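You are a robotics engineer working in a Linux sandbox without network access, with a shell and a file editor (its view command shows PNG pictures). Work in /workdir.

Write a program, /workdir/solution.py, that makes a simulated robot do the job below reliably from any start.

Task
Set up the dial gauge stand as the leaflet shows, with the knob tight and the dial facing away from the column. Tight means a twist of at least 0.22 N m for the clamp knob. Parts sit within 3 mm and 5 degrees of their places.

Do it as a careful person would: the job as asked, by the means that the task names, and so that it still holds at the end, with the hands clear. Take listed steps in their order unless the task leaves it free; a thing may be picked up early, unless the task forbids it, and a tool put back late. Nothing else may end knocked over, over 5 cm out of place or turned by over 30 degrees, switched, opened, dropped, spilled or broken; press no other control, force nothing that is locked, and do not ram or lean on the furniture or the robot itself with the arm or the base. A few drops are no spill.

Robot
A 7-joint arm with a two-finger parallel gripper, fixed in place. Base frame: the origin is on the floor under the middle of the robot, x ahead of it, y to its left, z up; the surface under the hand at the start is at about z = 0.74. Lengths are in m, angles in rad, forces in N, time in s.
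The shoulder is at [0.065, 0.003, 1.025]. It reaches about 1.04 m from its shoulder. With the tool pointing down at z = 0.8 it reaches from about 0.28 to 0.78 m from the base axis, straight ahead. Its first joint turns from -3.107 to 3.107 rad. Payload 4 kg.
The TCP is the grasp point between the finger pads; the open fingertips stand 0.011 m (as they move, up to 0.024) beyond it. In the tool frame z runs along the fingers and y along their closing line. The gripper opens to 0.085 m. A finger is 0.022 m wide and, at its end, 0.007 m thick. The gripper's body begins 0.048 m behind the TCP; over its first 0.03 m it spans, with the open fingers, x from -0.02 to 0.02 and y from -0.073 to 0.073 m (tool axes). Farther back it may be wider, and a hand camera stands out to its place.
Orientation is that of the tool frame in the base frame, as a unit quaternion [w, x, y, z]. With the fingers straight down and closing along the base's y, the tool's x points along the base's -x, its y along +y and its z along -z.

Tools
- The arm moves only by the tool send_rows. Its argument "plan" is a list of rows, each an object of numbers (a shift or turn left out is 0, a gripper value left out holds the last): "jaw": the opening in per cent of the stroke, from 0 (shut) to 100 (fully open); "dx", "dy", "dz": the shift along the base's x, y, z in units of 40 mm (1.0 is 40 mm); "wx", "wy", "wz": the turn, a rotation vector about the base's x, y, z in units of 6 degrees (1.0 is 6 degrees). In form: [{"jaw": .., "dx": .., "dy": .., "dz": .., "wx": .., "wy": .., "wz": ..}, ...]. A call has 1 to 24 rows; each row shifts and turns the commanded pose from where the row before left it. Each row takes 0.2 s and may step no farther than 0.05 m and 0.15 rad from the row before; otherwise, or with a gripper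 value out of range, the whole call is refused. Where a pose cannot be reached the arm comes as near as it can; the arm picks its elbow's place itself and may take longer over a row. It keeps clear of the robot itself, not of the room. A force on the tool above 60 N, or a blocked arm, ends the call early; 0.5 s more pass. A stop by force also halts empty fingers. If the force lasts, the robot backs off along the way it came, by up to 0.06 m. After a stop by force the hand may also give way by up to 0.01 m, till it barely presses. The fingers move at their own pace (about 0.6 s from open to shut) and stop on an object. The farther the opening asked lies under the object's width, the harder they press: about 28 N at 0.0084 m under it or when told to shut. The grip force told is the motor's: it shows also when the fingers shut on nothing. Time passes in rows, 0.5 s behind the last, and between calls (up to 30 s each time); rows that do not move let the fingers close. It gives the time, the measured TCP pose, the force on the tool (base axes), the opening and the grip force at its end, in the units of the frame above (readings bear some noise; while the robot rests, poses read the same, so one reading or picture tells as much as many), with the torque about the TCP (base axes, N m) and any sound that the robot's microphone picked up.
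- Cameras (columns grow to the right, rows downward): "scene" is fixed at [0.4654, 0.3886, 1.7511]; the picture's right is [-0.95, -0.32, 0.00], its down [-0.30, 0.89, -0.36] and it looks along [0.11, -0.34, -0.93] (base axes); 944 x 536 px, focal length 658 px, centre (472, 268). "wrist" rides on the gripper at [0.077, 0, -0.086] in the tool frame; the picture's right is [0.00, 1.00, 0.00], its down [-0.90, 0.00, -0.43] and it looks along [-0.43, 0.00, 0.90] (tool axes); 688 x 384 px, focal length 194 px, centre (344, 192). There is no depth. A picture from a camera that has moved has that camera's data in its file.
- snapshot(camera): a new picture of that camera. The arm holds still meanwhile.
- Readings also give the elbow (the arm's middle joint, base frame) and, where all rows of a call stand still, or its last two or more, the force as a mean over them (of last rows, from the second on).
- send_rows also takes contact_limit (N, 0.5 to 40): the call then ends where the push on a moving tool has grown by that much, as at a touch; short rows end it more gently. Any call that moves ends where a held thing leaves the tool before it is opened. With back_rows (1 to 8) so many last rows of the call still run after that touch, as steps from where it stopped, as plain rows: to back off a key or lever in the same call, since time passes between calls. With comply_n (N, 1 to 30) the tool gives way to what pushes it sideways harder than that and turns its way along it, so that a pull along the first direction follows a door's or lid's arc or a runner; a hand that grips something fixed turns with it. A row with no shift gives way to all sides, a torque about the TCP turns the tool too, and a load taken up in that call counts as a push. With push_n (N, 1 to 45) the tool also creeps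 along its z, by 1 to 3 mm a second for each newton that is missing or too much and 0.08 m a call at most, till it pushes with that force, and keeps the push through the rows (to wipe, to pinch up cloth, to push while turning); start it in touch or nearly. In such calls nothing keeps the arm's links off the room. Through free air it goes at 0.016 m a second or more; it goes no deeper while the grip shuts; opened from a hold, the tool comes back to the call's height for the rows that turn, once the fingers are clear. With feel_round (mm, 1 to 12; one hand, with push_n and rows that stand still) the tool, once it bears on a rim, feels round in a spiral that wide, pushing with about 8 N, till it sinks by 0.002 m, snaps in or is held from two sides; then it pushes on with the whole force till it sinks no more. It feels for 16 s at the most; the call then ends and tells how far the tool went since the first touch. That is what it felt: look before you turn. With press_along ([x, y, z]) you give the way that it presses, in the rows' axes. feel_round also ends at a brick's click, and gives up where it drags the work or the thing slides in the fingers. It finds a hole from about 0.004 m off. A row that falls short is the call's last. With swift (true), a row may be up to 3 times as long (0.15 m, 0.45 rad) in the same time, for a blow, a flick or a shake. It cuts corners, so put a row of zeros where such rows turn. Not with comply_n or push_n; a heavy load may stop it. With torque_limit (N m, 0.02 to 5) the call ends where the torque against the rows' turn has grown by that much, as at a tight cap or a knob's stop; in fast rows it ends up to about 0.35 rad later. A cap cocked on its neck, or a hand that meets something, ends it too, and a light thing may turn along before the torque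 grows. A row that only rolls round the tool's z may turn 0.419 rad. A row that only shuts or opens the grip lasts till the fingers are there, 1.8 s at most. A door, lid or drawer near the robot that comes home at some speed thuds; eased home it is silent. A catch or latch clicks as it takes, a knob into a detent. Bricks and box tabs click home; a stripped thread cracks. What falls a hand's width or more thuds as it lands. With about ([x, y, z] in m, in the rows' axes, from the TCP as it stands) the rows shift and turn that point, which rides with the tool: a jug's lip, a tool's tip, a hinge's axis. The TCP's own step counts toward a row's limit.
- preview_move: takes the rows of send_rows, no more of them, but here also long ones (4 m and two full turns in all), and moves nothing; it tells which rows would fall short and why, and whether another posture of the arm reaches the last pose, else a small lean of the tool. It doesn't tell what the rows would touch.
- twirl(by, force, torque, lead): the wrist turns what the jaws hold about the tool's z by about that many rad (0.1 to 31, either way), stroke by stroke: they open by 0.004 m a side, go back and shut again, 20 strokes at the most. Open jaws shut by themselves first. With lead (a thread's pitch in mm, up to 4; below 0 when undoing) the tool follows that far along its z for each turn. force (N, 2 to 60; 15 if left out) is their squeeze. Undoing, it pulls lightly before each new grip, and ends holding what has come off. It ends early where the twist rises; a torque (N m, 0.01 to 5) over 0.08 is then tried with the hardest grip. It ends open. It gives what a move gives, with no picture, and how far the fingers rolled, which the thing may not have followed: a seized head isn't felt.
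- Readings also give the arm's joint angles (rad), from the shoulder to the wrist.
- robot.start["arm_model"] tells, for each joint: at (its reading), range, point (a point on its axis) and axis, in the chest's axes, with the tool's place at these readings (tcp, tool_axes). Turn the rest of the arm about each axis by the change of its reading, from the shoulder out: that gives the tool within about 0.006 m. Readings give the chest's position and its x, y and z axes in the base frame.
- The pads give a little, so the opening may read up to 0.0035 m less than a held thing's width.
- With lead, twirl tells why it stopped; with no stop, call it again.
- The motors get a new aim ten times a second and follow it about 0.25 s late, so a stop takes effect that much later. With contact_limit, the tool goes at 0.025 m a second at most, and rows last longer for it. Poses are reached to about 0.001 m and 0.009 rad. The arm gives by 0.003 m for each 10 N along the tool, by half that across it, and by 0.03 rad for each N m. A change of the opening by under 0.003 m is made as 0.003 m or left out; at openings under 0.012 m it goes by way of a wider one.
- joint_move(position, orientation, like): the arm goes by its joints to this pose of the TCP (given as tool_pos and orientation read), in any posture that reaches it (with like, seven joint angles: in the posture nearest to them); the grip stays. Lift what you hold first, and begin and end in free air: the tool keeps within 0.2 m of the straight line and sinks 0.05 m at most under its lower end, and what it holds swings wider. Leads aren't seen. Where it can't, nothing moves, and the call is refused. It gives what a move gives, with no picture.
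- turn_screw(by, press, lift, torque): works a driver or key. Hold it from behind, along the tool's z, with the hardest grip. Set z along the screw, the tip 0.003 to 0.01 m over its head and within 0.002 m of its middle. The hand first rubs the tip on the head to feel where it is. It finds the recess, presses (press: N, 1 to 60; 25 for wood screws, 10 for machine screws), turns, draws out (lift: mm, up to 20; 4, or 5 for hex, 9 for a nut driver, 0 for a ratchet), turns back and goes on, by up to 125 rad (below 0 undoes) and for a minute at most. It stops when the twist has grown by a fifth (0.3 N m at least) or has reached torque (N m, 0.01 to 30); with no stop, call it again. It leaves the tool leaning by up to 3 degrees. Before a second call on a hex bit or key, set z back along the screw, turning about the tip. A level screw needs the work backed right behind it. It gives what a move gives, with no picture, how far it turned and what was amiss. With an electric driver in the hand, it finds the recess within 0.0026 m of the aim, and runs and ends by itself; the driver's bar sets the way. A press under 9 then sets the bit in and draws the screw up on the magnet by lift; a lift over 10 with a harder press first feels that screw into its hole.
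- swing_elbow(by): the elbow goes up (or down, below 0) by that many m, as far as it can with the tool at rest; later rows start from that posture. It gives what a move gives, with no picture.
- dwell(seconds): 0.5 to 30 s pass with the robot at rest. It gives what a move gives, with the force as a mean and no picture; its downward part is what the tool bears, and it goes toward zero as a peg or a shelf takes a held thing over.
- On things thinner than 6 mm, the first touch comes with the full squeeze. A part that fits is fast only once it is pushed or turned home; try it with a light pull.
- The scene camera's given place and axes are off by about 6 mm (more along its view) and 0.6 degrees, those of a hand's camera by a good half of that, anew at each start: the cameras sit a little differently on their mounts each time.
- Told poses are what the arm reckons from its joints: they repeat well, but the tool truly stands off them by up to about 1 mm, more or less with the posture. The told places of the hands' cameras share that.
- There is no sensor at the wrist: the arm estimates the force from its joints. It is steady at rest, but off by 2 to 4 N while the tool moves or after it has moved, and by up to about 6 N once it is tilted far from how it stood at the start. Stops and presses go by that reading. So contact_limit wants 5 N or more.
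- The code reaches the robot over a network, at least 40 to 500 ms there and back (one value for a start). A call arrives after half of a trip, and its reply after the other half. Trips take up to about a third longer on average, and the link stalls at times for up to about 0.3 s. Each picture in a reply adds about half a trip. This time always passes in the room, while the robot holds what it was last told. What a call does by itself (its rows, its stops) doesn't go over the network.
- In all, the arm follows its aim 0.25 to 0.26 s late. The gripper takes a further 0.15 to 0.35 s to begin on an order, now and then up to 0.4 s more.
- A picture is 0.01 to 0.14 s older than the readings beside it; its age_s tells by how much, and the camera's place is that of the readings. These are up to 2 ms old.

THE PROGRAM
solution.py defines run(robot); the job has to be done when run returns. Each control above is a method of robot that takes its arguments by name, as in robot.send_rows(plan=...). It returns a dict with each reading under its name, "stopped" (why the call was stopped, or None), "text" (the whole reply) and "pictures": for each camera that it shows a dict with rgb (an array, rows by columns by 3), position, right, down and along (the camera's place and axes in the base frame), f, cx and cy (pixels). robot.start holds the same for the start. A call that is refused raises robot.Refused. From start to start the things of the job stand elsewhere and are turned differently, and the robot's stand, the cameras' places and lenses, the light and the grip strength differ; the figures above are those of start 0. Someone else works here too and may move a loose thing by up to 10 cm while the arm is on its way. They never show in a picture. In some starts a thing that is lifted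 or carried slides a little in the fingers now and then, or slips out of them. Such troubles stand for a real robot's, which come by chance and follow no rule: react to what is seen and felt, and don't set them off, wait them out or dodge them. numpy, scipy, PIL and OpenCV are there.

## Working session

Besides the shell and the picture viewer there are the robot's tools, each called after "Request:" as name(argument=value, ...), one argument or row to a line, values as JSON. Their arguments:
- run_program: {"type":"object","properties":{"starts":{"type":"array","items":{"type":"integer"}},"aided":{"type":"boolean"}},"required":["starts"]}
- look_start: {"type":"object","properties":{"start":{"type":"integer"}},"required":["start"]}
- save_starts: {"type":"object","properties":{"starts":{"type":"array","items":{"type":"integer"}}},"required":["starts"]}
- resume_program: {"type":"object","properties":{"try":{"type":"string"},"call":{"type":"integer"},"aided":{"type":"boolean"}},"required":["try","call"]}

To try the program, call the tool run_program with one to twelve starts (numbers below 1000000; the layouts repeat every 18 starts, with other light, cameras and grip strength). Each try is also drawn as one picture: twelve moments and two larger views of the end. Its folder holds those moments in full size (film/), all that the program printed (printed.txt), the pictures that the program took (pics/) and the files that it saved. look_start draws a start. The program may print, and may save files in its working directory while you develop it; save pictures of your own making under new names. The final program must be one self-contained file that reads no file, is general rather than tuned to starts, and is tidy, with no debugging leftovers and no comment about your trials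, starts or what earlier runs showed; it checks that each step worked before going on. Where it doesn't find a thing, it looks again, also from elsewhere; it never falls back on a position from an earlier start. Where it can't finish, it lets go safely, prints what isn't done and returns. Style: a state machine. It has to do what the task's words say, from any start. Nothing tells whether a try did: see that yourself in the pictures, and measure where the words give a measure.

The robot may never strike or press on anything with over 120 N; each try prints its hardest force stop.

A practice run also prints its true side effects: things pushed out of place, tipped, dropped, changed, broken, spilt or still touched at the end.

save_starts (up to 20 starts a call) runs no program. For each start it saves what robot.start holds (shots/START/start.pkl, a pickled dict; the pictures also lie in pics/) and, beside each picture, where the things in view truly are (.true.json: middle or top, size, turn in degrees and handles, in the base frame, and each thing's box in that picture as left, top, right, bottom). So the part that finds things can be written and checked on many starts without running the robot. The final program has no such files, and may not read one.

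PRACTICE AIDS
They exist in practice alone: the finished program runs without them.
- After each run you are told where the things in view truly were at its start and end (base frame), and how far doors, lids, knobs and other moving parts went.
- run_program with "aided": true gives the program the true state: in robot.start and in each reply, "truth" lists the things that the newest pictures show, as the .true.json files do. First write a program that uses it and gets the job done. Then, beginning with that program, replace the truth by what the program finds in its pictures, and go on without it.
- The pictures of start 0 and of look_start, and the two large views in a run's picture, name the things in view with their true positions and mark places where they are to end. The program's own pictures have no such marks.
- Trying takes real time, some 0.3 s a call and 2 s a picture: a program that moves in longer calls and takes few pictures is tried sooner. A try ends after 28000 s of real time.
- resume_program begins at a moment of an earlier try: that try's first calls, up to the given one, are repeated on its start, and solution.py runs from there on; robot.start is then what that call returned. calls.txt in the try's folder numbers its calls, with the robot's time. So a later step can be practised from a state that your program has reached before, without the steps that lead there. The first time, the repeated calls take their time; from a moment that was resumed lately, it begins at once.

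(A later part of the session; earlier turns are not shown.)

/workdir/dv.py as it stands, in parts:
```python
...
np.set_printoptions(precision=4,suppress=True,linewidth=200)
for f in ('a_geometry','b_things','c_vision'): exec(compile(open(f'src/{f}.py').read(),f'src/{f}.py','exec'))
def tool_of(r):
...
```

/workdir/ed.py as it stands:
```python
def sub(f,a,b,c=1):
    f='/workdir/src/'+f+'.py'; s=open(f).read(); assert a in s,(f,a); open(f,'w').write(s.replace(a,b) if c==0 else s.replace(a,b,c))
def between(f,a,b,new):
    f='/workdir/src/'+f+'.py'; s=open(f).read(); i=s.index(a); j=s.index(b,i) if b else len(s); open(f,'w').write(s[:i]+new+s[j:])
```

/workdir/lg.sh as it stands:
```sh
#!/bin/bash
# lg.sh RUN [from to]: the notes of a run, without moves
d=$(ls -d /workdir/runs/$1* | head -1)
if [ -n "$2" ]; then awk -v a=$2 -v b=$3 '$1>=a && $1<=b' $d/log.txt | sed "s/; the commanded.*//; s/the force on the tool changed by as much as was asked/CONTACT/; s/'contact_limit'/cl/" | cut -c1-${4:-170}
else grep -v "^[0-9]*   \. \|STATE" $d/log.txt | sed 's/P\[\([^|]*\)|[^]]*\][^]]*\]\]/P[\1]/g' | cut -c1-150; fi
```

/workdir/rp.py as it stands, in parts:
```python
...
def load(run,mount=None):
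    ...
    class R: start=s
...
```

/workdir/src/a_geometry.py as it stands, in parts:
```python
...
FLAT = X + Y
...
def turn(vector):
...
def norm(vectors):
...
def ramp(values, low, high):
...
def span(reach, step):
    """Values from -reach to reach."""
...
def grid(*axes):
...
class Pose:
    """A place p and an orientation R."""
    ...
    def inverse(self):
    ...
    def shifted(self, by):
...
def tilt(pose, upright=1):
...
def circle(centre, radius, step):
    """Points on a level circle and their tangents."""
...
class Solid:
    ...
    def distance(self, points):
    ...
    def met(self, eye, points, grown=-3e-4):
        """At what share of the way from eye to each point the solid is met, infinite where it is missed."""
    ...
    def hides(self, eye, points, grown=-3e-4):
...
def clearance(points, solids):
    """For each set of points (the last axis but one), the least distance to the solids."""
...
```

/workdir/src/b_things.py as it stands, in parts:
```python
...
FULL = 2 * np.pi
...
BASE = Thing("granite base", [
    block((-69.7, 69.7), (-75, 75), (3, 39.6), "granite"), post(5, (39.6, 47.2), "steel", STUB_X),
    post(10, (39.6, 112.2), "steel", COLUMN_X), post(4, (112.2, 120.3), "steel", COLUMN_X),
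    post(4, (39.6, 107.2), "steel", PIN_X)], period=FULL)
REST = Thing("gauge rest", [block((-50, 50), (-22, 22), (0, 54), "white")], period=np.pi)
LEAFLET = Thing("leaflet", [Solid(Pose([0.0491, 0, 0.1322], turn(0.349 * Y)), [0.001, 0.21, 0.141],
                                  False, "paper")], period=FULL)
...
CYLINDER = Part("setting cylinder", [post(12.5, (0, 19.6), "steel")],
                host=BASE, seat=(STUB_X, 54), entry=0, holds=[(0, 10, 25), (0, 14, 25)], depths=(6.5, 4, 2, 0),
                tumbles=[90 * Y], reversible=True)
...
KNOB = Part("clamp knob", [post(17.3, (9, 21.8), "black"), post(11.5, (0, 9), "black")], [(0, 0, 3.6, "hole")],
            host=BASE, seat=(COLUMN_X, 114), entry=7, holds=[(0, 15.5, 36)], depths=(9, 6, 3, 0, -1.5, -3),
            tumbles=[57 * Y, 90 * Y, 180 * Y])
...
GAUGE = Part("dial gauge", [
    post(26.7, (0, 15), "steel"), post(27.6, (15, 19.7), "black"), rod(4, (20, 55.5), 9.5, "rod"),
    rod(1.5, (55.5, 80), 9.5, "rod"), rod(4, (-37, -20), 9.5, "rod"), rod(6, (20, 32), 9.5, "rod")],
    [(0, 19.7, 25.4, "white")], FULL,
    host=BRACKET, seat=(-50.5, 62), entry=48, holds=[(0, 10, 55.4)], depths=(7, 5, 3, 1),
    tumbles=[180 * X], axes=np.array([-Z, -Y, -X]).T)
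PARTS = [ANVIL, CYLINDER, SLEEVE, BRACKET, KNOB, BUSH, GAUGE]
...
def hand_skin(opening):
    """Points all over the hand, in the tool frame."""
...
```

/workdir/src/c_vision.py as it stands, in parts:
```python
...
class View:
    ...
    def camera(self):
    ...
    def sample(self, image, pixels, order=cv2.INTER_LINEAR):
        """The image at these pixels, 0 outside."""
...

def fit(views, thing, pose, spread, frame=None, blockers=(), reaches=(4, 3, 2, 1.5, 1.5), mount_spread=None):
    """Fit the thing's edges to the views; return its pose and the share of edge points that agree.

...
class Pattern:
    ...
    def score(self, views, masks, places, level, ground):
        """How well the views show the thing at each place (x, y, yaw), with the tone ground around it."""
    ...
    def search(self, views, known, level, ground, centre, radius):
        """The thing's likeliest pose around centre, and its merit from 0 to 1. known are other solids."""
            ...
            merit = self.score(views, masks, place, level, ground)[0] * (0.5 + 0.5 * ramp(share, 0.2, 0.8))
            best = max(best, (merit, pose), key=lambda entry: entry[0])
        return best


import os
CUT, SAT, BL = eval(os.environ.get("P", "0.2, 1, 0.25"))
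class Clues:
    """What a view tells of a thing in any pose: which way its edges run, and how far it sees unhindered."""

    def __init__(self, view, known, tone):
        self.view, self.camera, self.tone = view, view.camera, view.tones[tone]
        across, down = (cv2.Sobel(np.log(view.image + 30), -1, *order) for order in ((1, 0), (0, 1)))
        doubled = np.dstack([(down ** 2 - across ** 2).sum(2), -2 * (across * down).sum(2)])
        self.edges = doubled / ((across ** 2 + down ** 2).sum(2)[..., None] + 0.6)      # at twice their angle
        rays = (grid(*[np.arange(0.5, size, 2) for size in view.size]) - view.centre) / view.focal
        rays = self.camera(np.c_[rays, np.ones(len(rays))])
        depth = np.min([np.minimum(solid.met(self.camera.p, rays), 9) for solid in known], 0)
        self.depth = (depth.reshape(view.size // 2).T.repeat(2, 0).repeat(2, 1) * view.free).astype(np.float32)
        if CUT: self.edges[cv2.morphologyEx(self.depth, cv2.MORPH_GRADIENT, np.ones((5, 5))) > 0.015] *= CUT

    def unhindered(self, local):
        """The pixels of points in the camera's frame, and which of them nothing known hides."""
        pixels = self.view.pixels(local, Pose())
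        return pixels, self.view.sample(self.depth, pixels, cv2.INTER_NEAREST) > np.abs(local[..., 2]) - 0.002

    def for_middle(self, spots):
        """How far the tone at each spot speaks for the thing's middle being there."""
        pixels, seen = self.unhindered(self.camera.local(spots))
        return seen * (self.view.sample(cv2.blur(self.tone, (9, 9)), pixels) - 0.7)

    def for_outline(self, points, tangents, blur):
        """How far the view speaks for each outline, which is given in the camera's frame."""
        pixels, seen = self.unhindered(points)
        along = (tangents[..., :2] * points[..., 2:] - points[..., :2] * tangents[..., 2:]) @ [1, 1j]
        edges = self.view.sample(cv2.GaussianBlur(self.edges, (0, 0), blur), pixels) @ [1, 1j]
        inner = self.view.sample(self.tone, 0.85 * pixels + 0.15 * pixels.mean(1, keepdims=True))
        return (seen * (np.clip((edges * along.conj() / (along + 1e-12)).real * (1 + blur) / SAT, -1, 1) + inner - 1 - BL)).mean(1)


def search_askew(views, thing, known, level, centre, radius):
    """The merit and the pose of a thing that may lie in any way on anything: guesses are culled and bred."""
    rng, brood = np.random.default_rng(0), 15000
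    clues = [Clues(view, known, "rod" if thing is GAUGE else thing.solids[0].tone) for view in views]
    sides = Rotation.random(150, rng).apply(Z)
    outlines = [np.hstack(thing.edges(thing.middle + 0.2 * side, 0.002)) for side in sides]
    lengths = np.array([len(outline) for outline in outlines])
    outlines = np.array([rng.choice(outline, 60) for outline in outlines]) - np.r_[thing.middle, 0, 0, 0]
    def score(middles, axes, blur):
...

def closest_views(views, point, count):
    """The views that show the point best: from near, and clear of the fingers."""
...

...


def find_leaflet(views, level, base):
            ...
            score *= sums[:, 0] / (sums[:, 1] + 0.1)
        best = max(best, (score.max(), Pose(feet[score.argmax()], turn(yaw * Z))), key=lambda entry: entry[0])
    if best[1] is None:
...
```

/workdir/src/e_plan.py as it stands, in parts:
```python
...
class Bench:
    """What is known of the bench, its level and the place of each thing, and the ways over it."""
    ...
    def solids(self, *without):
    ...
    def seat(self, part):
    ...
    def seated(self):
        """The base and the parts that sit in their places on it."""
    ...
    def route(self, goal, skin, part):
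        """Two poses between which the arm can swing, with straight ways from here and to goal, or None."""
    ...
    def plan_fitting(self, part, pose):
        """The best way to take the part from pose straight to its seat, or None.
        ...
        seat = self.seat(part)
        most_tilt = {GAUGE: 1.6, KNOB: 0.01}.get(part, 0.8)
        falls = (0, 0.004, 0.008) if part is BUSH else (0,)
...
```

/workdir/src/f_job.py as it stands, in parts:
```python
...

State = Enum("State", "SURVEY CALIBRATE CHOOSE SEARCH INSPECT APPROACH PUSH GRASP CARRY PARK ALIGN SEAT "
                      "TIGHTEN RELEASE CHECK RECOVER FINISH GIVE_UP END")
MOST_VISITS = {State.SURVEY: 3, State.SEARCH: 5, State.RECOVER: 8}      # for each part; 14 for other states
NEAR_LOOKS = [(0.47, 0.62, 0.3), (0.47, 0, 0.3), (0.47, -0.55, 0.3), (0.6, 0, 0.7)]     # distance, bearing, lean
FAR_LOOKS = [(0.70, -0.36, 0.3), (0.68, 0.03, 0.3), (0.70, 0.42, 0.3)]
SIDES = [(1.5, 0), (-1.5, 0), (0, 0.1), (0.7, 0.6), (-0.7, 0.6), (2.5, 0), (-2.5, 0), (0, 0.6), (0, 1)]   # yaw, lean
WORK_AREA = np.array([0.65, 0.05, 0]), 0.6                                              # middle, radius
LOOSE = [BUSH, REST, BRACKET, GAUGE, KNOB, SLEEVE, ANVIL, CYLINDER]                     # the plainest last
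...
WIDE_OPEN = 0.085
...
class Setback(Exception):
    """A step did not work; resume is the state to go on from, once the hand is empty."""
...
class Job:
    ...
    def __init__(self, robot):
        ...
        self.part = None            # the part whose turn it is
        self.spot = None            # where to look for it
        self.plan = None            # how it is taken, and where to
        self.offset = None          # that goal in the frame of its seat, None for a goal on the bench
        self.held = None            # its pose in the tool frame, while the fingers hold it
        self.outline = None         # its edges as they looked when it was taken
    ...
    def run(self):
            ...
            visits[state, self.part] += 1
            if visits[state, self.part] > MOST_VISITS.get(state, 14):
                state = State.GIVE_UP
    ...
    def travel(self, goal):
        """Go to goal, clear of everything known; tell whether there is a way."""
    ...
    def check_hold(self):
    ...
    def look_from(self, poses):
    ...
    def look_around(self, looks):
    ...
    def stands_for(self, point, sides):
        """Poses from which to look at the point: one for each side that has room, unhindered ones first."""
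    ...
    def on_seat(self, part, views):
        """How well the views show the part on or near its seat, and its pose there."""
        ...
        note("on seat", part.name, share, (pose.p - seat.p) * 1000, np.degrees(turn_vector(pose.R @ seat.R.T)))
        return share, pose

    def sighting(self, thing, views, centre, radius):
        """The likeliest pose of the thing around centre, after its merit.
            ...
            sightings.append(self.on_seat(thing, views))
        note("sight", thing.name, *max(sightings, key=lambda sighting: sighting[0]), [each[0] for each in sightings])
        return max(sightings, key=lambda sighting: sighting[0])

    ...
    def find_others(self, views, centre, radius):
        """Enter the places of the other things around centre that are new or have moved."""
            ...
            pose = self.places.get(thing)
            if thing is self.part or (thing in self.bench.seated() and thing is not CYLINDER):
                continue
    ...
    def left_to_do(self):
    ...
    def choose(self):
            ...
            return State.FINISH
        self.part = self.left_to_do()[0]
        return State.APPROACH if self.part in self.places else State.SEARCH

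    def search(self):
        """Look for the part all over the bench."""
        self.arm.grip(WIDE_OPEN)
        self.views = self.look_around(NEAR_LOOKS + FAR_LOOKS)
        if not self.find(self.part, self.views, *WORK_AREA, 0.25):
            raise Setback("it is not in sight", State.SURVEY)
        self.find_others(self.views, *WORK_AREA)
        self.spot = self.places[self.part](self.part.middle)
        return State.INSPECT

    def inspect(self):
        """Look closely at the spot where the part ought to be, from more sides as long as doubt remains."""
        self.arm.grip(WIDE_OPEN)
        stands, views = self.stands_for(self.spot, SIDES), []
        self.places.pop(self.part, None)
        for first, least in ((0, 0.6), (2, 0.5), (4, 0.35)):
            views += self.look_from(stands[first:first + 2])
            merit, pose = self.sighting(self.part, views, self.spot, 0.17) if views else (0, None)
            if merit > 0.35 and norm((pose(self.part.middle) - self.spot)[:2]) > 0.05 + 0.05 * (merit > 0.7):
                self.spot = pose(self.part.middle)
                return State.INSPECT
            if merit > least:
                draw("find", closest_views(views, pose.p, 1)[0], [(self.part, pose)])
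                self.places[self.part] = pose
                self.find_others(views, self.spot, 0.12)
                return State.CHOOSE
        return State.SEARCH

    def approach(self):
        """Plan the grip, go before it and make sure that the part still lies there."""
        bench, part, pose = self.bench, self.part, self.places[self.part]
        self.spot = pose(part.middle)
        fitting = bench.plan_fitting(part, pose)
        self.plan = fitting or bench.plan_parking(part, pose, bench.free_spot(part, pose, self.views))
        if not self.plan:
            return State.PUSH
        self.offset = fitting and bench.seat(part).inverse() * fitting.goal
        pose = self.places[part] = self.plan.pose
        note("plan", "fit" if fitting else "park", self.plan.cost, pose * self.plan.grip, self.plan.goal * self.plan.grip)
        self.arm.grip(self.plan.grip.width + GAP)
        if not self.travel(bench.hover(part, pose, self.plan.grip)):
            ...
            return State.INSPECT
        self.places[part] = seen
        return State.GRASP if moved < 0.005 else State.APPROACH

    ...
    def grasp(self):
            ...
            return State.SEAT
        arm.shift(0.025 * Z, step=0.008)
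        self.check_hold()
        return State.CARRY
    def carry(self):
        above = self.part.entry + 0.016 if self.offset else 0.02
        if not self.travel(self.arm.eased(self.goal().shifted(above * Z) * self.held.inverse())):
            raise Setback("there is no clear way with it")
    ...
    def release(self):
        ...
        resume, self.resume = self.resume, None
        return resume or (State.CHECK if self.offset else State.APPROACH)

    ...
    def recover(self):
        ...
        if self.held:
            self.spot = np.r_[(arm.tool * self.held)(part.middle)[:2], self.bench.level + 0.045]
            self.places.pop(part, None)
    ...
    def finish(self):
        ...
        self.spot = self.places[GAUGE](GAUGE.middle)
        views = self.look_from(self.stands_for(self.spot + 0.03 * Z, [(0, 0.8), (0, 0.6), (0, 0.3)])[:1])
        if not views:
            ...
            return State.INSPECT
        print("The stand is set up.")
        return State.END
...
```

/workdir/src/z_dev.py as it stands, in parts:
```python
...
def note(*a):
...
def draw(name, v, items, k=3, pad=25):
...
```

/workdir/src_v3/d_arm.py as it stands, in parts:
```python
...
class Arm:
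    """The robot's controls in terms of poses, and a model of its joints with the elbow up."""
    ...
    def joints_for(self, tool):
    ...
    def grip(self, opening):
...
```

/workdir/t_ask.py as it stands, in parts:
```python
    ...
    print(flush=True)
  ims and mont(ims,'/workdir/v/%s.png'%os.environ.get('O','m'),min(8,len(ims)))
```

```bash
cd /workdir && cp -r src src_v4 && cat > /tmp/e1.py <<'EOF'
import sys; sys.path.insert(0,'/workdir')
from ed import *
between('c_vision','import os\n','def closest_views','''class Clues:
    """What a view tells of a thing in any pose: which way its edges run, and how far it sees unhindered."""

    def __init__(self, view, known, tone):
        self.view, self.camera, self.tone = view, view.camera, view.tones[tone]
        rays = (grid(*[np.arange(0.5, size, 2) for size in view.size]) - view.centre) / view.focal
        rays = self.camera(np.c_[rays, np.ones(len(rays))])
        depth = np.min([np.minimum(solid.met(self.camera.p, rays), 9) for solid in known], 0)
        depth = cv2.resize(depth.reshape(-1, view.size[1] // 2).T, view.free.shape[::-1], None, 0, 0, cv2.INTER_NEAREST)
        self.depth = (depth * view.free).astype(np.float32)
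        across, down = (cv2.Sobel(np.log(view.image + 30), -1, *order) for order in ((1, 0), (0, 1)))
        doubled = np.dstack([(down ** 2 - across ** 2).sum(2), -2 * (across * down).sum(2)])
        self.edges = doubled / ((across ** 2 + down ** 2).sum(2)[..., None] + 0.6)      # at twice their angle
        self.edges[cv2.morphologyEx(self.depth, cv2.MORPH_GRADIENT, np.ones((5, 5))) > 0.015] *= 0.2

    def unhindered(self, local):
        """The pixels of points in the camera's frame, and which of them nothing known hides."""
        pixels = self.view.pixels(local, Pose())
        return pixels, self.view.sample(self.depth, pixels, cv2.INTER_NEAREST) > np.abs(local[..., 2]) - 0.002

    def for_middle(self, spots):
        """How far the tone at each spot speaks for the thing's middle being there."""
        pixels, seen = self.unhindered(self.camera.local(spots))
        return seen * (self.view.sample(cv2.blur(self.tone, (9, 9)), pixels) - 0.7)

    def for_outline(self, points, tangents, blur):
        """How far the view speaks for each outline, which is given in the camera's frame."""
        pixels, seen = self.unhindered(points)
        along = (tangents[..., :2] * points[..., 2:] - points[..., :2] * tangents[..., 2:]) @ [1, 1j]
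        edges = self.view.sample(cv2.GaussianBlur(self.edges, (0, 0), blur), pixels) @ [1, 1j]
        agreement = np.clip((edges * along.conj() / (along + 1e-12)).real * (1 + blur), -1, 1)
        inner = self.view.sample(self.tone, 0.85 * pixels + 0.15 * pixels.mean(1, keepdims=True))
        return (seen * (agreement + inner - 1.25)).mean(1)


def search_askew(views, thing, known, level, centre, radius):
    """The merit and the pose of a thing that may lean on anything: guesses are culled and bred in turn."""
    rng, brood = np.random.default_rng(0), 15000
    clues = [Clues(view, known, "rod" if thing is GAUGE else thing.solids[0].tone) for view in views]
    sides = Rotation.random(150, rng).apply(Z)
    outlines = [np.hstack(thing.edges(thing.middle + 0.2 * side, 0.002)) for side in sides]
    lengths = np.array([len(outline) for outline in outlines])
    outlines = np.array([rng.choice(outline, 60) for outline in outlines]) - np.r_[thing.middle, 0, 0, 0]

    def evidence(middles, axes, blur):
        total = np.zeros(len(middles))
        for clue in clues:
            local, spin = clue.camera.local(middles), axes.transpose(0, 2, 1) @ clue.camera.R
            side = (np.einsum("nij,nj->ni", spin, -local) @ sides.T).argmax(1)
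            points, tangents = local[:, None] + outlines[side, :, :3] @ spin, outlines[side, :, 3:] @ spin
            total += clue.for_outline(points, tangents, blur) * lengths[side] / lengths.mean()
        return total

    spots = centre * FLAT + grid(span(radius, 0.005), span(radius, 0.005), level + np.arange(0.008, 0.14, 0.005))
    away = np.min([solid.distance(spots) for solid in known if thing.period or solid.tone != "paper"], 0)
    if thing.period:                    # a thing with an arm may stand up on it, a round one lies against something
        away = np.minimum(away, spots[:, 2] - level)
    spots = spots[(away > 0.006) & (away < 0.7 * norm(thing.skin - thing.middle).max() + 0.005)]
    if not len(spots):
        return 0.0, None
    votes = sum(clue.for_middle(spots) for clue in clues)
    middles = rng.choice(spots[votes >= min(0.5 * votes.max(), votes.max())], 8 * brood)
    axes = Rotation.random(8 * brood, rng).as_matrix()
    for blur, kept in ((3, 2000), (3, 1000), (2.5, 600), (2, 400), (1.5, 200), (1, 100), (1, 50), (1, 8)):
        order = np.argsort(-np.concatenate([evidence(middles[k:k + 5000], axes[k:k + 5000], blur)
                                            for k in range(0, len(axes), 5000)]))
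        cells = np.rint(np.c_[middles / 0.01, axes[:, :, 2] / 0.4, axes[:, :, 0] / 0.4 * bool(thing.period)])
        parents = np.resize(order[np.sort(np.unique(cells[order], axis=0, return_index=True)[1])[:kept]], brood)
        shake = rng.normal(size=(brood, 6)) * rng.random((brood, 1)) * blur
        spins = np.outer(rng.random(brood) * (rng.random(brood) < 0.3), FULL * Z)
        shake[:kept] = spins[:kept] = 0
        middles = middles[parents] + 0.0015 * shake[:, :3]
        axes = (Rotation.from_rotvec(0.08 * shake[:, 3:]).as_matrix() @ axes[parents]
                @ Rotation.from_rotvec(spins).as_matrix())
    sightings = []
    for middle, axis in zip(middles[:kept], axes):
        pose, share = fit(views, thing, Pose(middle, axis) * Pose(-thing.middle), [0.003] * 3 + [0.1] * 3,
                          blockers=known, reaches=(3, 2, 1.5, 1.5))
        room = min(clearance(pose(thing.skin), known), pose(thing.skin)[:, 2].min() - level)
        seen = evidence(pose(thing.middle)[None], pose.R[None], 1)[0]
        sightings.append((seen / (1 + abs(seen)) * ramp(share, 0.3, 0.47) * ramp(room, -0.009, -0.005), pose))
        note("  askew", seen, share, room * 1000, pose)
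    return best_of(sightings)


def shows_dial(view, pose):
    """Whether the side of the gauge that the view shows is the dial, with its black bezel, or the plain back."""
    height = 2 * GAUGE_MIDDLE * (pose.local(view.camera.p)[2] > 0)
    pixels = view.pixels(pose(height + circle(0, 1, 0.1)[0] * np.reshape([0.021, 0.0258, 0.0265, 0.0272], (4, 1, 1))))
    light = view.sample(view.image.mean(2), pixels)
    clear = view.sample(view.free.astype(np.float32), pixels).min(0) > 0.9
    note("dial", np.median((light[1:].min(0) / (light[0] + 1))[clear]), clear.sum())
    return 2 * (light[1:].min(0) < 0.87 * light[0])[clear].sum() > clear.sum()


''')
sub('c_vision','def fit(views','''def best_of(sightings):
    """The best of these pairs of a merit and a pose."""
    return max(sightings, key=lambda sighting: sighting[0])


def fit(views''')
sub('c_vision','best = max(best, (merit, pose), key=lambda entry: entry[0])','best = best_of([best, (merit, pose)])')
sub('c_vision','best = max(best, (score.max(), Pose(feet[score.argmax()], turn(yaw * Z))), key=lambda entry: entry[0])','best = best_of([best, (score.max(), Pose(feet[score.argmax()], turn(yaw * Z)))])')
sub('c_vision','height = 2 * GAUGE_MIDDLE * (pose.local(view.camera.p)[2] > 0)','height = GAUGE.circles[0][0] * (pose.local(view.camera.p)[2] > 0)')
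sub('f_job','''        note("sight", thing.name, *max(sightings, key=lambda sighting: sighting[0]), [each[0] for each in sightings])
        return max(sightings, key=lambda sighting: sighting[0])''','''        note("sight", thing.name, *best_of(sightings), [each[0] for each in sightings])
        return best_of(sightings)''')
EOF
python /tmp/e1.py && cat rp.py && cat > t_ins.py <<'EOF'
from t_ask import *
ims=[]
for k,(run,a,b,truth,tl) in enumerate(list(cases('020*'))+list(cases('021*'))):
    if k%2!=int(sys.argv[1]): continue
    j,views=setup(run,a,b); out='%d %s %s tilt %.0f z %.0f:'%(k,run,j.part.name[-6:],tl,(truth[2]-j.bench.level)*1000)
    def d(m,p): return '%.2f'%m+(' %2.0fmm %3.0fd'%(norm(p(j.part.middle)-truth)*1000,np.degrees(tilt(p))) if p else '')
    for n in (2,4,6):
        if len(views)<n: break
        out+=' | %d flat '%n+d(*j.sighting(j.part,views[:n],truth+[.02,.03,0],.17))
        if n>2:
            t=time.time(); out+=' ask '+d(*search_askew(views[:n],j.part,j.bench.solids(),j.bench.level,truth+[.02,.03,0],.15))+' %.0fs'%(time.time()-t)
    print(out,flush=True)
EOF
(OMP_NUM_THREADS=1 python t_ins.py 0 > /tmp/o0.txt 2>&1 &  OMP_NUM_THREADS=1 python t_ins.py 1 > /tmp/o1.txt 2>&1; wait); cat /tmp/o0.txt /tmp/o1.txt | grep "^[0-9]* 0\|Error\|File" | sort -n
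```

```text
import sys,glob,pickle,json,time,os
from mont import mont
exec(compile(''.join(open(f).read() for f in sorted(glob.glob('/workdir/src/[a-z]_*.py'))),'src','exec'))
OUT='/tmp/rp'; os.makedirs(OUT,exist_ok=True)
def load(run,mount=None):
    s,C=pickle.load(open(glob.glob(f'/workdir/runs/{run}*')[0]+'/rec.pkl','rb'))
    class R: start=s
    a=Arm(R); V={}
    if mount is not None: a.mount=mount
    for n,(name,k,r) in enumerate(C):
        if isinstance(r,str): continue
        if name=='snapshot': V[n+1]=(lambda r=r,t=a.tool,o=a.opening: View(_fat(r)['pictures']['wrist'],a.mount,t,o))
        elif 'tool_pos' in r: a.reading=r
    return a,V,C
def tones_im(v): return (np.dstack([v.tones['blue']+v.tones['black']*.6,v.tones['bench']*.6,v.tones['steel']])*v.free[...,None]*255).clip(0,255).astype(np.uint8)
def rgb_im(v): return np.clip(v.image,0,255).astype(np.uint8)[...,::-1].copy()
0 020_start19 sleeve tilt 90 z 16: | 2 flat 0.96  0mm  90d
1 020_start19 racket tilt 0 z 11: | 2 flat 0.80  1mm   0d
2 020_start23  anvil tilt 0 z 47: | 2 flat 0.87  2mm   0d
3 020_start23 sleeve tilt 90 z 16: | 2 flat 0.99  1mm  90d
4 020_start23 racket tilt 0 z 11: | 2 flat 0.96  1mm   0d
5 020_start23 p knob tilt 180 z 51: | 2 flat 0.90  5mm 180d | 4 flat 0.62  5mm 180d ask 0.58  4mm 180d 10s
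6 020_start28 linder tilt 0 z 10: | 2 flat 0.99  1mm   0d
7 020_start28 racket tilt 35 z 108: | 2 flat 0.22  8mm   0d
8 020_start29 p knob tilt 0 z 52: | 2 flat 0.67  3mm   0d
9 020_start30 sleeve tilt 0 z 67: | 2 flat 0.78  2mm   0d
10 020_start30 racket tilt 0 z 12: | 2 flat 0.75  2mm   0d
11 020_start31 p knob tilt 90 z 18: | 2 flat 0.08 406mm   0d
12 020_start32  anvil tilt 0 z 8: | 2 flat 1.00  2mm   0d
13 020_start32 racket tilt 0 z 52: | 2 flat 0.52  1mm   0d
14 020_start32  gauge tilt 77 z 54: | 2 flat 0.50 25mm 180d
15 020_start33 d bush tilt 78 z 11: | 2 flat 0.78 10mm  79d
16 020_start35 linder tilt 0 z 11: | 2 flat 0.98  1mm   0d
17 020_start35 racket tilt 180 z 12: | 2 flat 0.92  1mm   0d | 4 flat 0.97  1mm   0d ask 0.71  1mm   0d 10s
18 020_start35 p knob tilt 0 z 12: | 2 flat 0.91  4mm   0d | 4 flat 0.90  4mm   0d ask 0.54  5mm   4d 10s
19 020_start35  gauge tilt 90 z 11: | 2 flat 0.74 21mm   0d | 4 flat 0.73 21mm   0d ask 0.64 22mm   5d 10s
20 021_start36 linder tilt 0 z 10: | 2 flat 1.00  2mm   0d
21 021_start36 p knob tilt 0 z 51: | 2 flat 0.66  4mm   0d
22 021_start36  gauge tilt 90 z 10: | 2 flat 0.77 23mm   0d
23 021_start37 p knob tilt 180 z 12: | 2 flat 0.93  6mm 180d
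24 021_start37 d bush tilt 25 z 16: | 2 flat 0.67  9mm   0d
25 021_start37  gauge tilt 90 z 11: | 2 flat 0.71 22mm   0d | 4 flat 0.58 22mm   0d ask 0.64 22mm   1d 11s
26 021_start38 racket tilt 90 z 18: | 2 flat 0.42  2mm  90d | 4 flat 0.64  0mm  90d ask 0.65  1mm  92d 10s
27 021_start39 linder tilt 0 z 10: | 2 flat 1.00  1mm   0d
28 021_start39  gauge tilt 90 z 10: | 2 flat 0.71 23mm 180d | 4 flat 0.67 23mm 180d ask 0.60 23mm   2d 11s | 6 flat 0.67 23mm 180d ask 0.71 23mm   0d 16s
29 021_start40  gauge tilt 90 z 11: | 2 flat 0.59 21mm 180d | 4 flat 0.60 21mm   0d ask 0.62 21mm   3d 10s
30 021_start41  anvil tilt 0 z 47: | 2 flat 0.83  1mm   0d
31 021_start41 sleeve tilt 90 z 56: | 2 flat 0.81  1mm  90d
32 021_start41 d bush tilt 0 z 14: | 2 flat 0.83 10mm   0d
33 021_start41  gauge tilt 108 z 36: | 2 flat 0.22 42mm 180d | 4 flat 0.29 34mm 180d ask 0.51 22mm 119d 10s | 6 flat 0.28 34mm 180d ask 0.63 22mm  61d 15s
34 021_start42 p knob tilt 2 z 125: | 2 flat 0.47 102mm  90d | 4 flat 0.44 81mm  90d ask 0.58  5mm   1d 10s | 6 flat 0.49 79mm  90d ask 0.68  5mm   2d 15s
35 021_start43 sleeve tilt 0 z 66: | 2 flat 0.89  1mm   0d
36 021_start43 racket tilt 90 z 18: | 2 flat 0.67  0mm  90d | 4 flat 0.76  1mm  90d ask 0.64  1mm  90d 10s
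37 021_start44 linder tilt 0 z 10: | 2 flat 1.00  2mm   0d | 4 flat 0.99  1mm   0d ask 0.00 119mm 176d 10s
38 021_start44 p knob tilt 90 z 18: | 2 flat 0.47  4mm  57d | 4 flat 0.41  2mm  90d ask 0.00 85mm  22d 10s | 6 flat 0.62  5mm  90d ask 0.00 139mm  49d 14s
39 021_start45 racket tilt 0 z 11: | 2 flat 0.94  1mm   0d
40 021_start45 p knob tilt 0 z 11: | 2 flat 0.86  4mm   0d
41 021_start45 d bush tilt 180 z 14: | 2 flat 0.92 10mm 180d
42 021_start45  gauge tilt 90 z 10: | 2 flat 0.68 22mm   0d
43 021_start46 linder tilt 0 z 51: | 2 flat 1.00  2mm   0d
44 021_start46 racket tilt 0 z 12: | 2 flat 0.82  2mm   0d
45 021_start46 p knob tilt 0 z 52: | 2 flat 0.50  3mm   0d | 4 flat 0.60  3mm   0d ask 0.33  4mm   9d 10s
46 021_start47 p knob tilt 180 z 51: | 2 flat 0.76  5mm 180d
47 021_start47  gauge tilt 90 z 10: | 2 flat 0.71 21mm   0d | 4 flat 0.87 21mm   0d ask 0.66 21mm   1d 11s
```

```bash
cd /workdir && cat > /tmp/e2.py <<'EOF'
import sys; sys.path.insert(0,'/workdir')
from ed import *
sub('c_vision','''        sightings.append((seen / (1 + abs(seen)) * ramp(share, 0.3, 0.47) * ramp(room, -0.009, -0.005), pose))''',
'''        sightings.append(((seen - 0.5) / 1.4 * ramp(share, 0.3, 0.47) * ramp(room, -0.009, -0.005), pose))''')
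between('f_job','    def search(self):','    def approach','''    def search(self):
        """Look for the part all over the bench, and list the spots that deserve a closer look."""
        self.arm.grip(WIDE_OPEN)
        self.views = self.look_around(NEAR_LOOKS + FAR_LOOKS)
        merit, pose = self.sighting(self.part, self.views, *WORK_AREA) if self.views else (0, None)
        self.spots = [pose(self.part.middle)] if merit > 0.25 else []
        self.spots += [self.places[thing](point) for thing, point in NOOKS if thing in self.places]
        self.spot = self.spots.pop(0)
        return State.INSPECT

    def inspect(self):
        """Look closely at the spot where the part may be, from more sides as long as doubt remains."""
        bench, part = self.bench, self.part
        self.arm.grip(WIDE_OPEN)
        stands, views = self.stands_for(self.spot, SIDES), []
        self.places.pop(part, None)
        for first, least in ((0, 0.6), (2, 0.55), (4, 0.35)):
            views += self.look_from(stands[first:first + 2])
            merit, pose = self.sighting(part, views, self.spot, 0.17) if views else (0, None)
            if merit < 0.55 and len(views) > 3:
                askew = search_askew(views, part, bench.solids(), bench.level, self.spot, 0.15)
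                merit, pose = best_of([(merit, pose), askew])
            if merit > least:
                last, self.spot = self.spot, pose(part.middle)
                if norm((self.spot - last)[:2]) > (0.1 if merit > 0.7 else 0.05):
                    return State.INSPECT
                draw("find", closest_views(views, pose.p, 1)[0], [(part, pose)])
                self.places[part], self.spots = pose, []
                self.find_others(views, self.spot, 0.12)
                return State.CHOOSE
        if not self.spots:
            return State.SEARCH
        self.spot = self.spots.pop(0)
        return State.INSPECT

    def verify(self):
        """After a fall near the stand, go and see whether the cylinder, which nothing holds, is still in place."""
        self.part, self.fall = CYLINDER, None
        self.spot = self.places[CYLINDER](CYLINDER.middle)
        if not any(self.travel(pose) for pose in self.stands_for(self.spot, FRONTS)):
            raise Setback("there is no clear way to it")
        return State.CHECK

''')
sub('f_job','''        self.part = self.left_to_do()[0]
''','''        if self.fall is not None and CYLINDER in self.bench.seated():
            if min(norm((each - self.places[CYLINDER].p)[:2]) for each in (self.fall, self.spot)) < 0.12:
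                return State.VERIFY
        self.part, self.fall = self.left_to_do()[0], None
''')
sub('f_job','''            self.spot = np.r_[(arm.tool * self.held)(part.middle)[:2], self.bench.level + 0.045]''','''            self.fall = self.spot = np.r_[(arm.tool * self.held)(part.middle)[:2], self.bench.level + 0.045]''')
sub('f_job','''        self.spot = None            # where to look for it
''','''        self.spot = None            # where to look for it
        self.spots = []             # where to look next if it is not there
        self.fall = None            # where it was missed from the fingers
''')
sub('f_job','''"SURVEY CALIBRATE CHOOSE SEARCH INSPECT APPROACH PUSH GRASP CARRY PARK ALIGN SEAT "''','''"SURVEY CALIBRATE CHOOSE SEARCH INSPECT VERIFY APPROACH PUSH GRASP CARRY PARK ALIGN SEAT "''')
sub('f_job','''MOST_VISITS = {State.SURVEY: 3, State.SEARCH: 5, State.RECOVER: 8}      # for each part; 14 for other states''','''MOST_VISITS = {State.SURVEY: 3, State.SEARCH: 3, State.RECOVER: 8, State.INSPECT: 24}   # for each part; else 16''')
sub('f_job','MOST_VISITS.get(state, 14)','MOST_VISITS.get(state, 16)')
sub('f_job','''WORK_AREA =''','''FRONTS = [(2.6, -0.5), (-2.6, -0.5), (0, 1.2), (0, 0.8), (0, 0.5)]                      # the same, to see the front
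NOOKS = [(BASE, (-0.02, 0, 0.06)), (REST, (0, 0, 0.04)), (LEAFLET, (-0.04, 0.13, 0.04)), (LEAFLET, (-0.04, -0.13, 0.04))]
WORK_AREA =''')
sub('f_job','if thing is self.part or (thing in self.bench.seated() and thing is not CYLINDER):','if thing is self.part or thing in self.bench.seated():')
sub('f_job','''        self.places[part] = seen
        return State.GRASP if moved < 0.005 else State.APPROACH''','''        if part is GAUGE and shows_other_side(view, seen):
            self.places[part] = seen * GAUGE.restings[1]
            return State.APPROACH
        self.places[part] = seen
        return State.GRASP if moved < 0.005 else State.APPROACH''')
between('c_vision','def shows_dial','def closest_views','''def shows_other_side(view, pose):
    """Whether the gauge shows its plain back where this pose has the dial with its black bezel, or the reverse."""
    eye = pose.local(view.camera.p)
    radii = np.reshape([0.021, 0.0258, 0.0265, 0.0272], (4, 1, 1))
    pixels = view.pixels(pose(GAUGE.circles[0][0] * (eye[2] > 0) + radii * circle(0, 1, 0.1)[0]))
    light = view.sample(view.image.mean(2), pixels)
    clear = view.sample(view.free.astype(np.float32), pixels).min(0) > 0.9
    has_bezel = light[1:].min(0) < 0.87 * light[0]
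    note("dial", eye[2] / norm(eye), np.median((light[1:].min(0) / (light[0] + 1))[clear]), clear.sum())
    return abs(eye[2]) > 0.5 * norm(eye) and 2 * (clear & (has_bezel != (eye[2] > 0))).sum() > clear.sum()


''')
sub('f_job','return resume or (State.CHECK if self.offset else State.APPROACH)','return resume or (State.CHECK if self.offset else State.INSPECT)')
between('f_job','        views = self.look_from(self.stands_for(self.spot + 0.03','        print("The stand is set up.")','''        if not any(self.travel(pose) for pose in self.stands_for(self.spot + 0.02 * Z, FRONTS)):
            raise Setback("there is no clear way back")
        view = self.arm.look()
        share, pose = self.on_seat(GAUGE, [view])
        draw("finish", view, [(GAUGE, pose), (BASE, self.places[BASE])])
        self.places[GAUGE] = pose * GAUGE.restings[1] if shows_other_side(view, pose) else pose
        if share < 0.35 or self.left_to_do():
            return State.INSPECT if share < 0.35 else State.CHOOSE
''')
EOF
python /tmp/e2.py && python build.py dev && ./lg.sh 021_start46 | tail -60
```

```text
141 sight gauge bracket 0.8214 P[0.7059 0.1421 0.7391] [0.8214 0 0.2823 0 0.05]
141 plan fit 0.01491 P[0.6984 0.1394 0.7661] P[0.7055 -0.0101 0.8581]
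145 hover 0.8958 0.8055 [-0.63  0.39  0.  ] -0.04822
149 grasped 0.8308 0.0361 [0.37 0.85 0.15] [ 0.11  0.02 -0.13]
154 held 0.8647 0.8658 0.6685 [ 0.31  0.43 -0.36] [ 0.   -0.04  0.  ]
154 stand 0.7263 [-0.62  0.38  0.  ] 0.02275
154 align [ 0.25 -0.16 37.  ] [ 0.   -0.   -0.01]
157 seating 0.1047 [-3.6 -1.3  8.2] [0.43 -0.07 0.05]
157 seated 0.1047 [-3.6 -1.3  8.2]
160 stand 0.7512 [-0.59  0.15  0.  ] -0.1527
160 on seat gauge bracket 0.8586 [0.35 0.02 0.48] [ 0.   -1.83  0.14]
160 plan fit 0.01203 P[0.6587 -0.2659 0.7691] P[0.7130 -0.0099 0.8831]
165 hover 0.7529 1.073 [-0.88  0.62  0.  ] 0
169 grasped 0.8391 0.0352 [0.05 0.34 0.65] [-0.14 -0.08  0.13]
174 DROPPED knob 0.732 P[0.7103 -0.0811 0.8746] [[[0.715 -0.044 0.791] -64 0 [0.78 0.802]]]
174 SETBACK the arm was stopped on its way
181 on seat clamp knob 0.08187 [0.   0.   0.31] [0. 0. 0.]
181 sight clamp knob 0.434 P[0.6845 -0.0233 0.8005] [0 0.2581 0 0 0.315 0 0 0.3314 0 0 0.434 0 0.08187]
186 on seat clamp knob 0.1524 [0.   0.   3.83] [0. 0. 0.]
186 sight clamp knob 0.6525 P[0.7162 -0.0440 0.7787] [0 0.6525 0 0 0.5347 0 0 0.3994 0 0 0.3574 0 0.1524]
186 plan park 20.51 P[0.6409 -0.0008 0.8174] P[0.5246 0.1689 0.7634]
191 hover 0.6207 0.7716 [-0.77 -0.06  0.  ] 0
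195 grasped 0.9 0.0249 [-0.29  0.33  1.45] [-0.12 -0.1   0.03]
196 SETBACK there is no clear way with it
198 SETBACK the arm was stopped on its way
205 on seat setting cylinder 0.641 [ -6.13 -12.71   0.  ] [0. 0. 0.]
205 sight setting cylinder 0.983 P[0.5521 0.0264 0.7391] [0.983 0.2883 0.2866 0.6812 0.6465 0.5902 0.641]
211 on seat setting cylinder 0.4848 [ -7.48 -10.24   0.  ] [0. 0. 0.]
211 sight setting cylinder 0.9756 P[0.5519 0.0265 0.7391] [0.9756 0.3037 0.5957 0.3224 0.4848]
211 plan park 15.03 P[0.5519 0.0265 0.7672] P[0.5400 0.1600 0.7672]
215 hover 0.7392 0.07991 [-0.05 -0.06  0.  ] 0
219 grasped 0.5914 0.0249 [-0.09  0.78  0.05] [ 0.    0.   -0.17]
226 push P[0.5473 0.1329 0.7679] [-7.25 27.05  0.  ]
240 on seat setting cylinder 0 [0. 0. 0.] [0. 0. 0.]
240 sight setting cylinder 0.9988 P[0.5347 0.1834 0.7391] [0.9988 0 0.6188 0 0]
240 push P[0.5489 0.1587 0.7679] [-24.    41.57   0.  ]
253 on seat setting cylinder 0 [0. 0. 0.] [0. 0. 0.]
253 sight setting cylinder 0.9947 P[0.5134 0.2209 0.7391] [0.9947 0.5882 0]
253 push P[0.4991 0.2456 0.7679] [ 14.   -24.25   0.  ]
266 on seat setting cylinder 0 [0. 0. 0.] [0. 0. 0.]
266 sight setting cylinder 0.9934 P[0.5265 0.2003 0.7391] [0.9934 0 0.6361 0 0]
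266 push P[0.5193 0.2274 0.7679] [ 22.78 -85.     0.  ]
280 on seat setting cylinder 0.6667 [2.51 6.67 0.  ] [0. 0. 0.]
280 sight setting cylinder 0.9801 P[0.5508 0.1192 0.7391] [0.9801 0 0.6198 0.1718 0.6667]
280 push P[0.5581 0.0921 0.7679] [-7.25 27.05  0.  ]
293 on seat setting cylinder 0 [0. 0. 0.] [0. 0. 0.]
293 sight setting cylinder 0.9941 P[0.5458 0.1425 0.7391] [0.9941 0.3168 0.564 0.1619 0]
293 push P[0.5531 0.1154 0.7679] [-7.25 27.05  0.  ]
306 on seat setting cylinder 0 [0. 0. 0.] [0. 0. 0.]
306 sight setting cylinder 0.9955 P[0.5397 0.1655 0.7391] [0.9955 0.04156 0.5894 0 0]
306 push P[0.5539 0.1408 0.7679] [-14.    24.25   0.  ]
319 on seat setting cylinder 0 [0. 0. 0.] [0. 0. 0.]
319 sight setting cylinder 0.9658 P[0.5291 0.1861 0.7391] [0.9658 0 0.5966 0 0]
319 push P[0.5218 0.2133 0.7679] [ 22.78 -85.     0.  ]
333 on seat setting cylinder 0.5338 [-3.89  6.95  0.  ] [0. 0. 0.]
333 sight setting cylinder 0.9687 P[0.5529 0.1049 0.7391] [0.9687 0 0.5899 0.05565 0.5338]
333 plan park 15.01 P[0.5529 0.1049 0.7672] P[0.5400 0.1600 0.7672]
337 hover 0.8642 0.129 [-0.12 -0.03  0.  ] 0
341 grasped 0.7116 0.0244 [-0.05  0.65 -0.65] [ 0.23  0.03 -0.06]
351 cpu 504.8
```

```bash
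cd /workdir && cat t_rec.py | head -60; grep -h -A12 "DROPPED cylinder" runs/02[01]*/log.txt | grep "on seat\|DROPPED" | cut -c1-120; for r in runs/02[01]*; do grep -A40 "DROPPED cylinder" $r/log.txt | grep "on seat" | head -1; done
```

```text
from t_plan import *
def sample(b,part,rng,resting,reach=.85):
    p0=b.places[part](part.middle); p1=b.seat(part).p
    for _ in range(100):
        c=p0+rng.uniform(0,reach)*(p1-p0)*rng.choice([0,1,1])+rng.normal(0,.025,3); c[2]=b.level
        for host in (BASE,REST):
            top=host.placed(b.places[host])[0]
            if top.distance(np.r_[c[:2],top.pose.p[2]])<-.003: c[2]=top.pose.p[2]+top.half[2]
        pose=Pose(c,turn(rng.uniform(0,FULL)*Z))*resting; pose=pose.shifted((c-pose(part.middle))*FLAT)
        for k in range(12):
            f=lambda q: clearance(q(part.skin)+.001*Z,b.solids(part))
            if f(pose)>0: return pose
            pose=max((pose.shifted(.003*turn(a*Z)@X) for a in np.arange(8)*np.pi/4),key=f)
def chain(b,part,pose):
    steps=''
    for k in range(5):
        b.places[part]=pose
        p=b.plan_fitting(part,pose)
        if p and not (part is GAUGE and norm(turn_vector(p.goal.R@b.seat(part).R.T))>.01): return steps+'F'
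        if p: steps+='T'; pose=p.goal; continue
        p=b.plan_parking(part,pose,b.free_spot(part,pose,[V()]))
        if p: steps+='P%d'%np.degrees(tilt(p.goal)); pose=p.goal.shifted((b.level-p.goal(part.skin)[:,2].min())*Z); continue
        p=b.plan_push(part,pose)
        if p: steps+='S'; pose=pose.shifted(p[1]*(1-.008/norm(p[1]))); continue
        return steps+'-NONE'
    return steps+'-LONG'
if __name__=='__main__':
  rng=np.random.default_rng(int(sys.argv[1])); N=int(sys.argv[2])
  for part in PARTS:
    if sys.argv[3:] and part.name.split()[-1] not in sys.argv[3:]: continue
    for resting in part.restings:
        out=[]; t0=time.time()
        for k in range(N):
            s=rng.integers(18)
            class R: start=pickle.load(open(f'shots/{s}/start.pkl','rb'))
            b=Bench(Arm(R)); b.places.update(truth_places(s))
            if part not in b.places or REST not in b.places or BASE not in b.places: continue
            for q in PARTS[:PARTS.index(part)]: b.places[q]=b.seat(q)
            pose=sample(b,part,rng,resting); r=chain(b,part,pose)
            out.append(r+(' s%d %s'%(s,(pose(part.middle)-b.places[BASE].p).round(3)) if '-' in r else ''))
        print(part.name,'%.0f'%np.degrees(tilt(resting)),dict(Counter(out)),'%.1fs each'%((time.time()-t0)/N),flush=True)
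60 DROPPED cylinder 0.363 P[0.7761 0.1320 0.8463|x [ 1.   -0.09 -0.  ] z [0. 0. 1.]] [[[0.773 0.134 0.75] 30 0 [0.74 0.7
67 on seat setting cylinder 0 [0. 0. 0.] [0. 0. 0.]
59 DROPPED cylinder 0.303 P[0.5372 0.3230 0.8177|x [ 0.97 -0.23 -0.  ] z [0. 0. 1.]] [[[0.537 0.322 0.75] -123 0 [0.74 0
66 on seat setting cylinder 0 [0. 0. 0.] [0. 0. 0.]
59 DROPPED cylinder 0.1421 P[0.6714 0.3426 0.8183|x [ 1.   -0.07  0.  ] z [-0.  0.  1.]] [[[0.67 0.342 0.75] 157 0 [0.74
66 on seat setting cylinder 0 [0. 0. 0.] [0. 0. 0.]
59 DROPPED cylinder 0.1648 P[0.6756 0.2585 0.8178|x [ 1.   -0.09 -0.  ] z [0. 0. 1.]] [[[0.684 0.258 0.75] -143 0 [0.74 
66 on seat setting cylinder 0.5895 [ 1.6  10.93  0.  ] [0. 0. 0.]
59 DROPPED cylinder 0.7012 P[0.7123 0.0473 0.8897|x [ 0.98  0.19 -0.  ] z [0. 0. 1.]] [[[0.752 0.211 0.75] -142 0 [0.74 
66 on seat setting cylinder 0.4827 [10.34  1.61  0.  ] [0. 0. 0.]
72 DROPPED cylinder 0.8006 P[0.6819 0.0359 0.8275|x [ 0.98 -0.21 -0.  ] z [0.01 0.   1.  ]] [[[0.681 0.036 0.79] 54 0 [0
81 on seat setting cylinder 0.5756 [10.49  1.    0.  ] [0. 0. 0.]
67 on seat setting cylinder 0 [0. 0. 0.] [0. 0. 0.]
66 on seat setting cylinder 0 [0. 0. 0.] [0. 0. 0.]
66 on seat setting cylinder 0 [0. 0. 0.] [0. 0. 0.]
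66 on seat setting cylinder 0.5895 [ 1.6  10.93  0.  ] [0. 0. 0.]
66 on seat setting cylinder 0.4827 [10.34  1.61  0.  ] [0. 0. 0.]
81 on seat setting cylinder 0.5756 [10.49  1.    0.  ] [0. 0. 0.]
```

```bash
cd /workdir && cat > /tmp/e3.py <<'EOF'
import sys; sys.path.insert(0,'/workdir')
from ed import *
sub('e_plan','most_tilt = {GAUGE: 1.6, KNOB: 0.01}.get(part, 0.8)','most_tilt = {GAUGE: 1.6, CYLINDER: 1.4, KNOB: 0.01}.get(part, 0.8)')
sub('f_job','''        above = self.part.entry + 0.016 if self.offset else 0.02
''','''        above = self.part.entry + (0.008 if self.part is CYLINDER else 0.016) if self.offset else 0.02
''')
sub('f_job','''        arm.shift(0.025 * Z, step=0.008)
        self.check_hold()''','''        roofed = self.bench.room([pose.shifted(0.025 * Z)], part.skin, part) < 0
        arm.shift((0.005 if roofed else 0.025) * Z, step=0.008)
        self.check_hold()''')
sub('f_job','''        return share, pose

    def sighting''','''        return share - 25 * norm((pose.p - seat.p)[:2]) * (part is CYLINDER), pose     # the anvil's grooves may pass for it

    def sighting''')
EOF
python /tmp/e3.py; cat t_plan.py; cat > t_cyl.py <<'EOF'
from t_rec import *
for s in (0,5,16):
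    class R: start=pickle.load(open(f'shots/{s}/start.pkl','rb'))
    b=Bench(Arm(R)); b.places.update(truth_places(s)); part=CYLINDER
    p0=b.places[part]
    for q in PARTS[:5]: b.places[q]=b.seat(q)
    for pose in (p0,b.seat(part).shifted([.004,.005,0]),b.seat(part).shifted([-.008,0,0]),Pose([.55,.03,.74])*part.restings[1]):
        b.places[part]=pose; t=time.time(); p=b.plan_fitting(part,pose)
        if not p: print(s,'none',chain(b,part,pose)); continue
        tool=p.goal*p.grip; skin=np.vstack([hand_skin(.025),p.grip.inverse()(part.skin)])
        roofed = b.room([pose.shifted(0.025 * Z)], part.skin, part) < 0
        b.arm.aim=(p.pose*p.grip).shifted((.005 if roofed else .025)*Z); b.arm.reading=dict(b.arm.reading); b.arm.reading['joint angles']=b.arm.joints_for(b.arm.aim)
        r=b.route(tool.shifted(.008*Z),skin,part)
        print(s,roofed,'%.2f'%p.cost,np.degrees(tilt(tool,-1)).round(),tool.p.round(3),r and [(x.p-tool.p).round(3) for x in r],'%.1fs'%(time.time()-t))
EOF
python t_cyl.py
```

```text
import sys,glob,pickle,json,time
exec(''.join(open(f).read() for f in sorted(glob.glob('/workdir/src/[a-z]_*.py'))))
def truth_places(s):
    T={}
    for f in glob.glob(f'shots/{s}/pics/*.true.json')+glob.glob(f'shots/{s}/*.true.json'):
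        j=json.load(open(f)); j=j if isinstance(j,list) else j.get('things',j)
        for t in j: T.setdefault(t['name'],t)
    import os
    if os.path.exists(f'runs/008_start{s}/log.pkl'):
        for l in pickle.load(open(f'runs/008_start{s}/log.pkl','rb')):
            for t in l[3]: T.setdefault(t['name'],t)
    P={}
    for th in PARTS+[BASE,REST,LEAFLET]:
        t=T.get({BASE:'granite stand base',LEAFLET:'gauge stand leaflet'}.get(th,th.name))
        if not t: continue
        yaw=np.radians(t['yaw']+{BRACKET:90,GAUGE:-90,BASE:90,LEAFLET:90}.get(th,0)); 
        if th is LEAFLET: yaw=wrap(2*yaw)/2
        p=Pose([*t['centre'][:2],t['foot_top_z'][0]],turn(yaw*Z))
        P[th]=p*Pose([{BRACKET:.019,GAUGE:-.0215,LEAFLET:-.0965}.get(th,0),0,0])
    return P
class V:
    tones={'bench':1}; free=1
    def pixels(s,p): return p
    def sample(s,i,p): return np.ones(p.shape[:-1]+(2,))
if __name__=='__main__':
  for s in map(int,sys.argv[1:]) if sys.argv[1:] else range(18):
    class R: start=pickle.load(open(f'shots/{s}/start.pkl','rb'))
    b=Bench(Arm(R)); b.places.update(truth_places(s)); out=[]; t0=time.time()
    for part in PARTS:
        if part not in b.places: out.append('?'); b.places[part]=b.seat(part); continue
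        pose=b.places[part]; p=b.plan_fitting(part,pose); tag=''
        if not p: p=b.plan_parking(part,pose,b.free_spot(part,pose,[V()])); tag='PARK'
        if not p: out.append(part.name[-5:]+' NONE')
        else:
            t=p.pose*p.grip; g=p.grip; 
            out.append('%s%s %.1f l%.0f j%.1f z%.0f'%(part.name[-3:],tag,p.cost,np.degrees(tilt(t,-1)),b.arm.joints_for(t)[6],1000*g(fingertip(g.width)*Z)[2])+(' y%.0f'%np.degrees(np.arctan2(g.R[0,1],-g.R[1,1])) if part.period else ''))
        b.places[part]=b.seat(part)
    print(s,'|'.join(out),'%.0fs'%(time.time()-t0))
0 False 2.40 60.0 [0.64 0.09 0.82] None 9.7s
0 True 5.55 60.0 [0.64 0.09 0.82] None 6.1s
0 True 2.35 60.0 [0.64 0.09 0.82] None 4.4s
0 False 1.73 75.0 [0.64 0.09 0.81] None 0.5s
5 False 2.40 60.0 [0.64 0.09 0.82] None 12.2s
5 True 5.55 60.0 [0.64 0.09 0.82] None 5.7s
5 True 2.35 60.0 [0.64 0.09 0.82] None 3.9s
5 False 1.73 75.0 [0.64 0.09 0.81] None 0.6s
16 False 2.40 60.0 [0.69 0.09 0.82] None 18.3s
16 True 5.57 60.0 [0.69 0.09 0.82] None 4.7s
16 True 2.35 60.0 [0.69 0.09 0.82] None 4.4s
16 False 1.73 75.0 [0.69 0.09 0.81] None 0.7s
```

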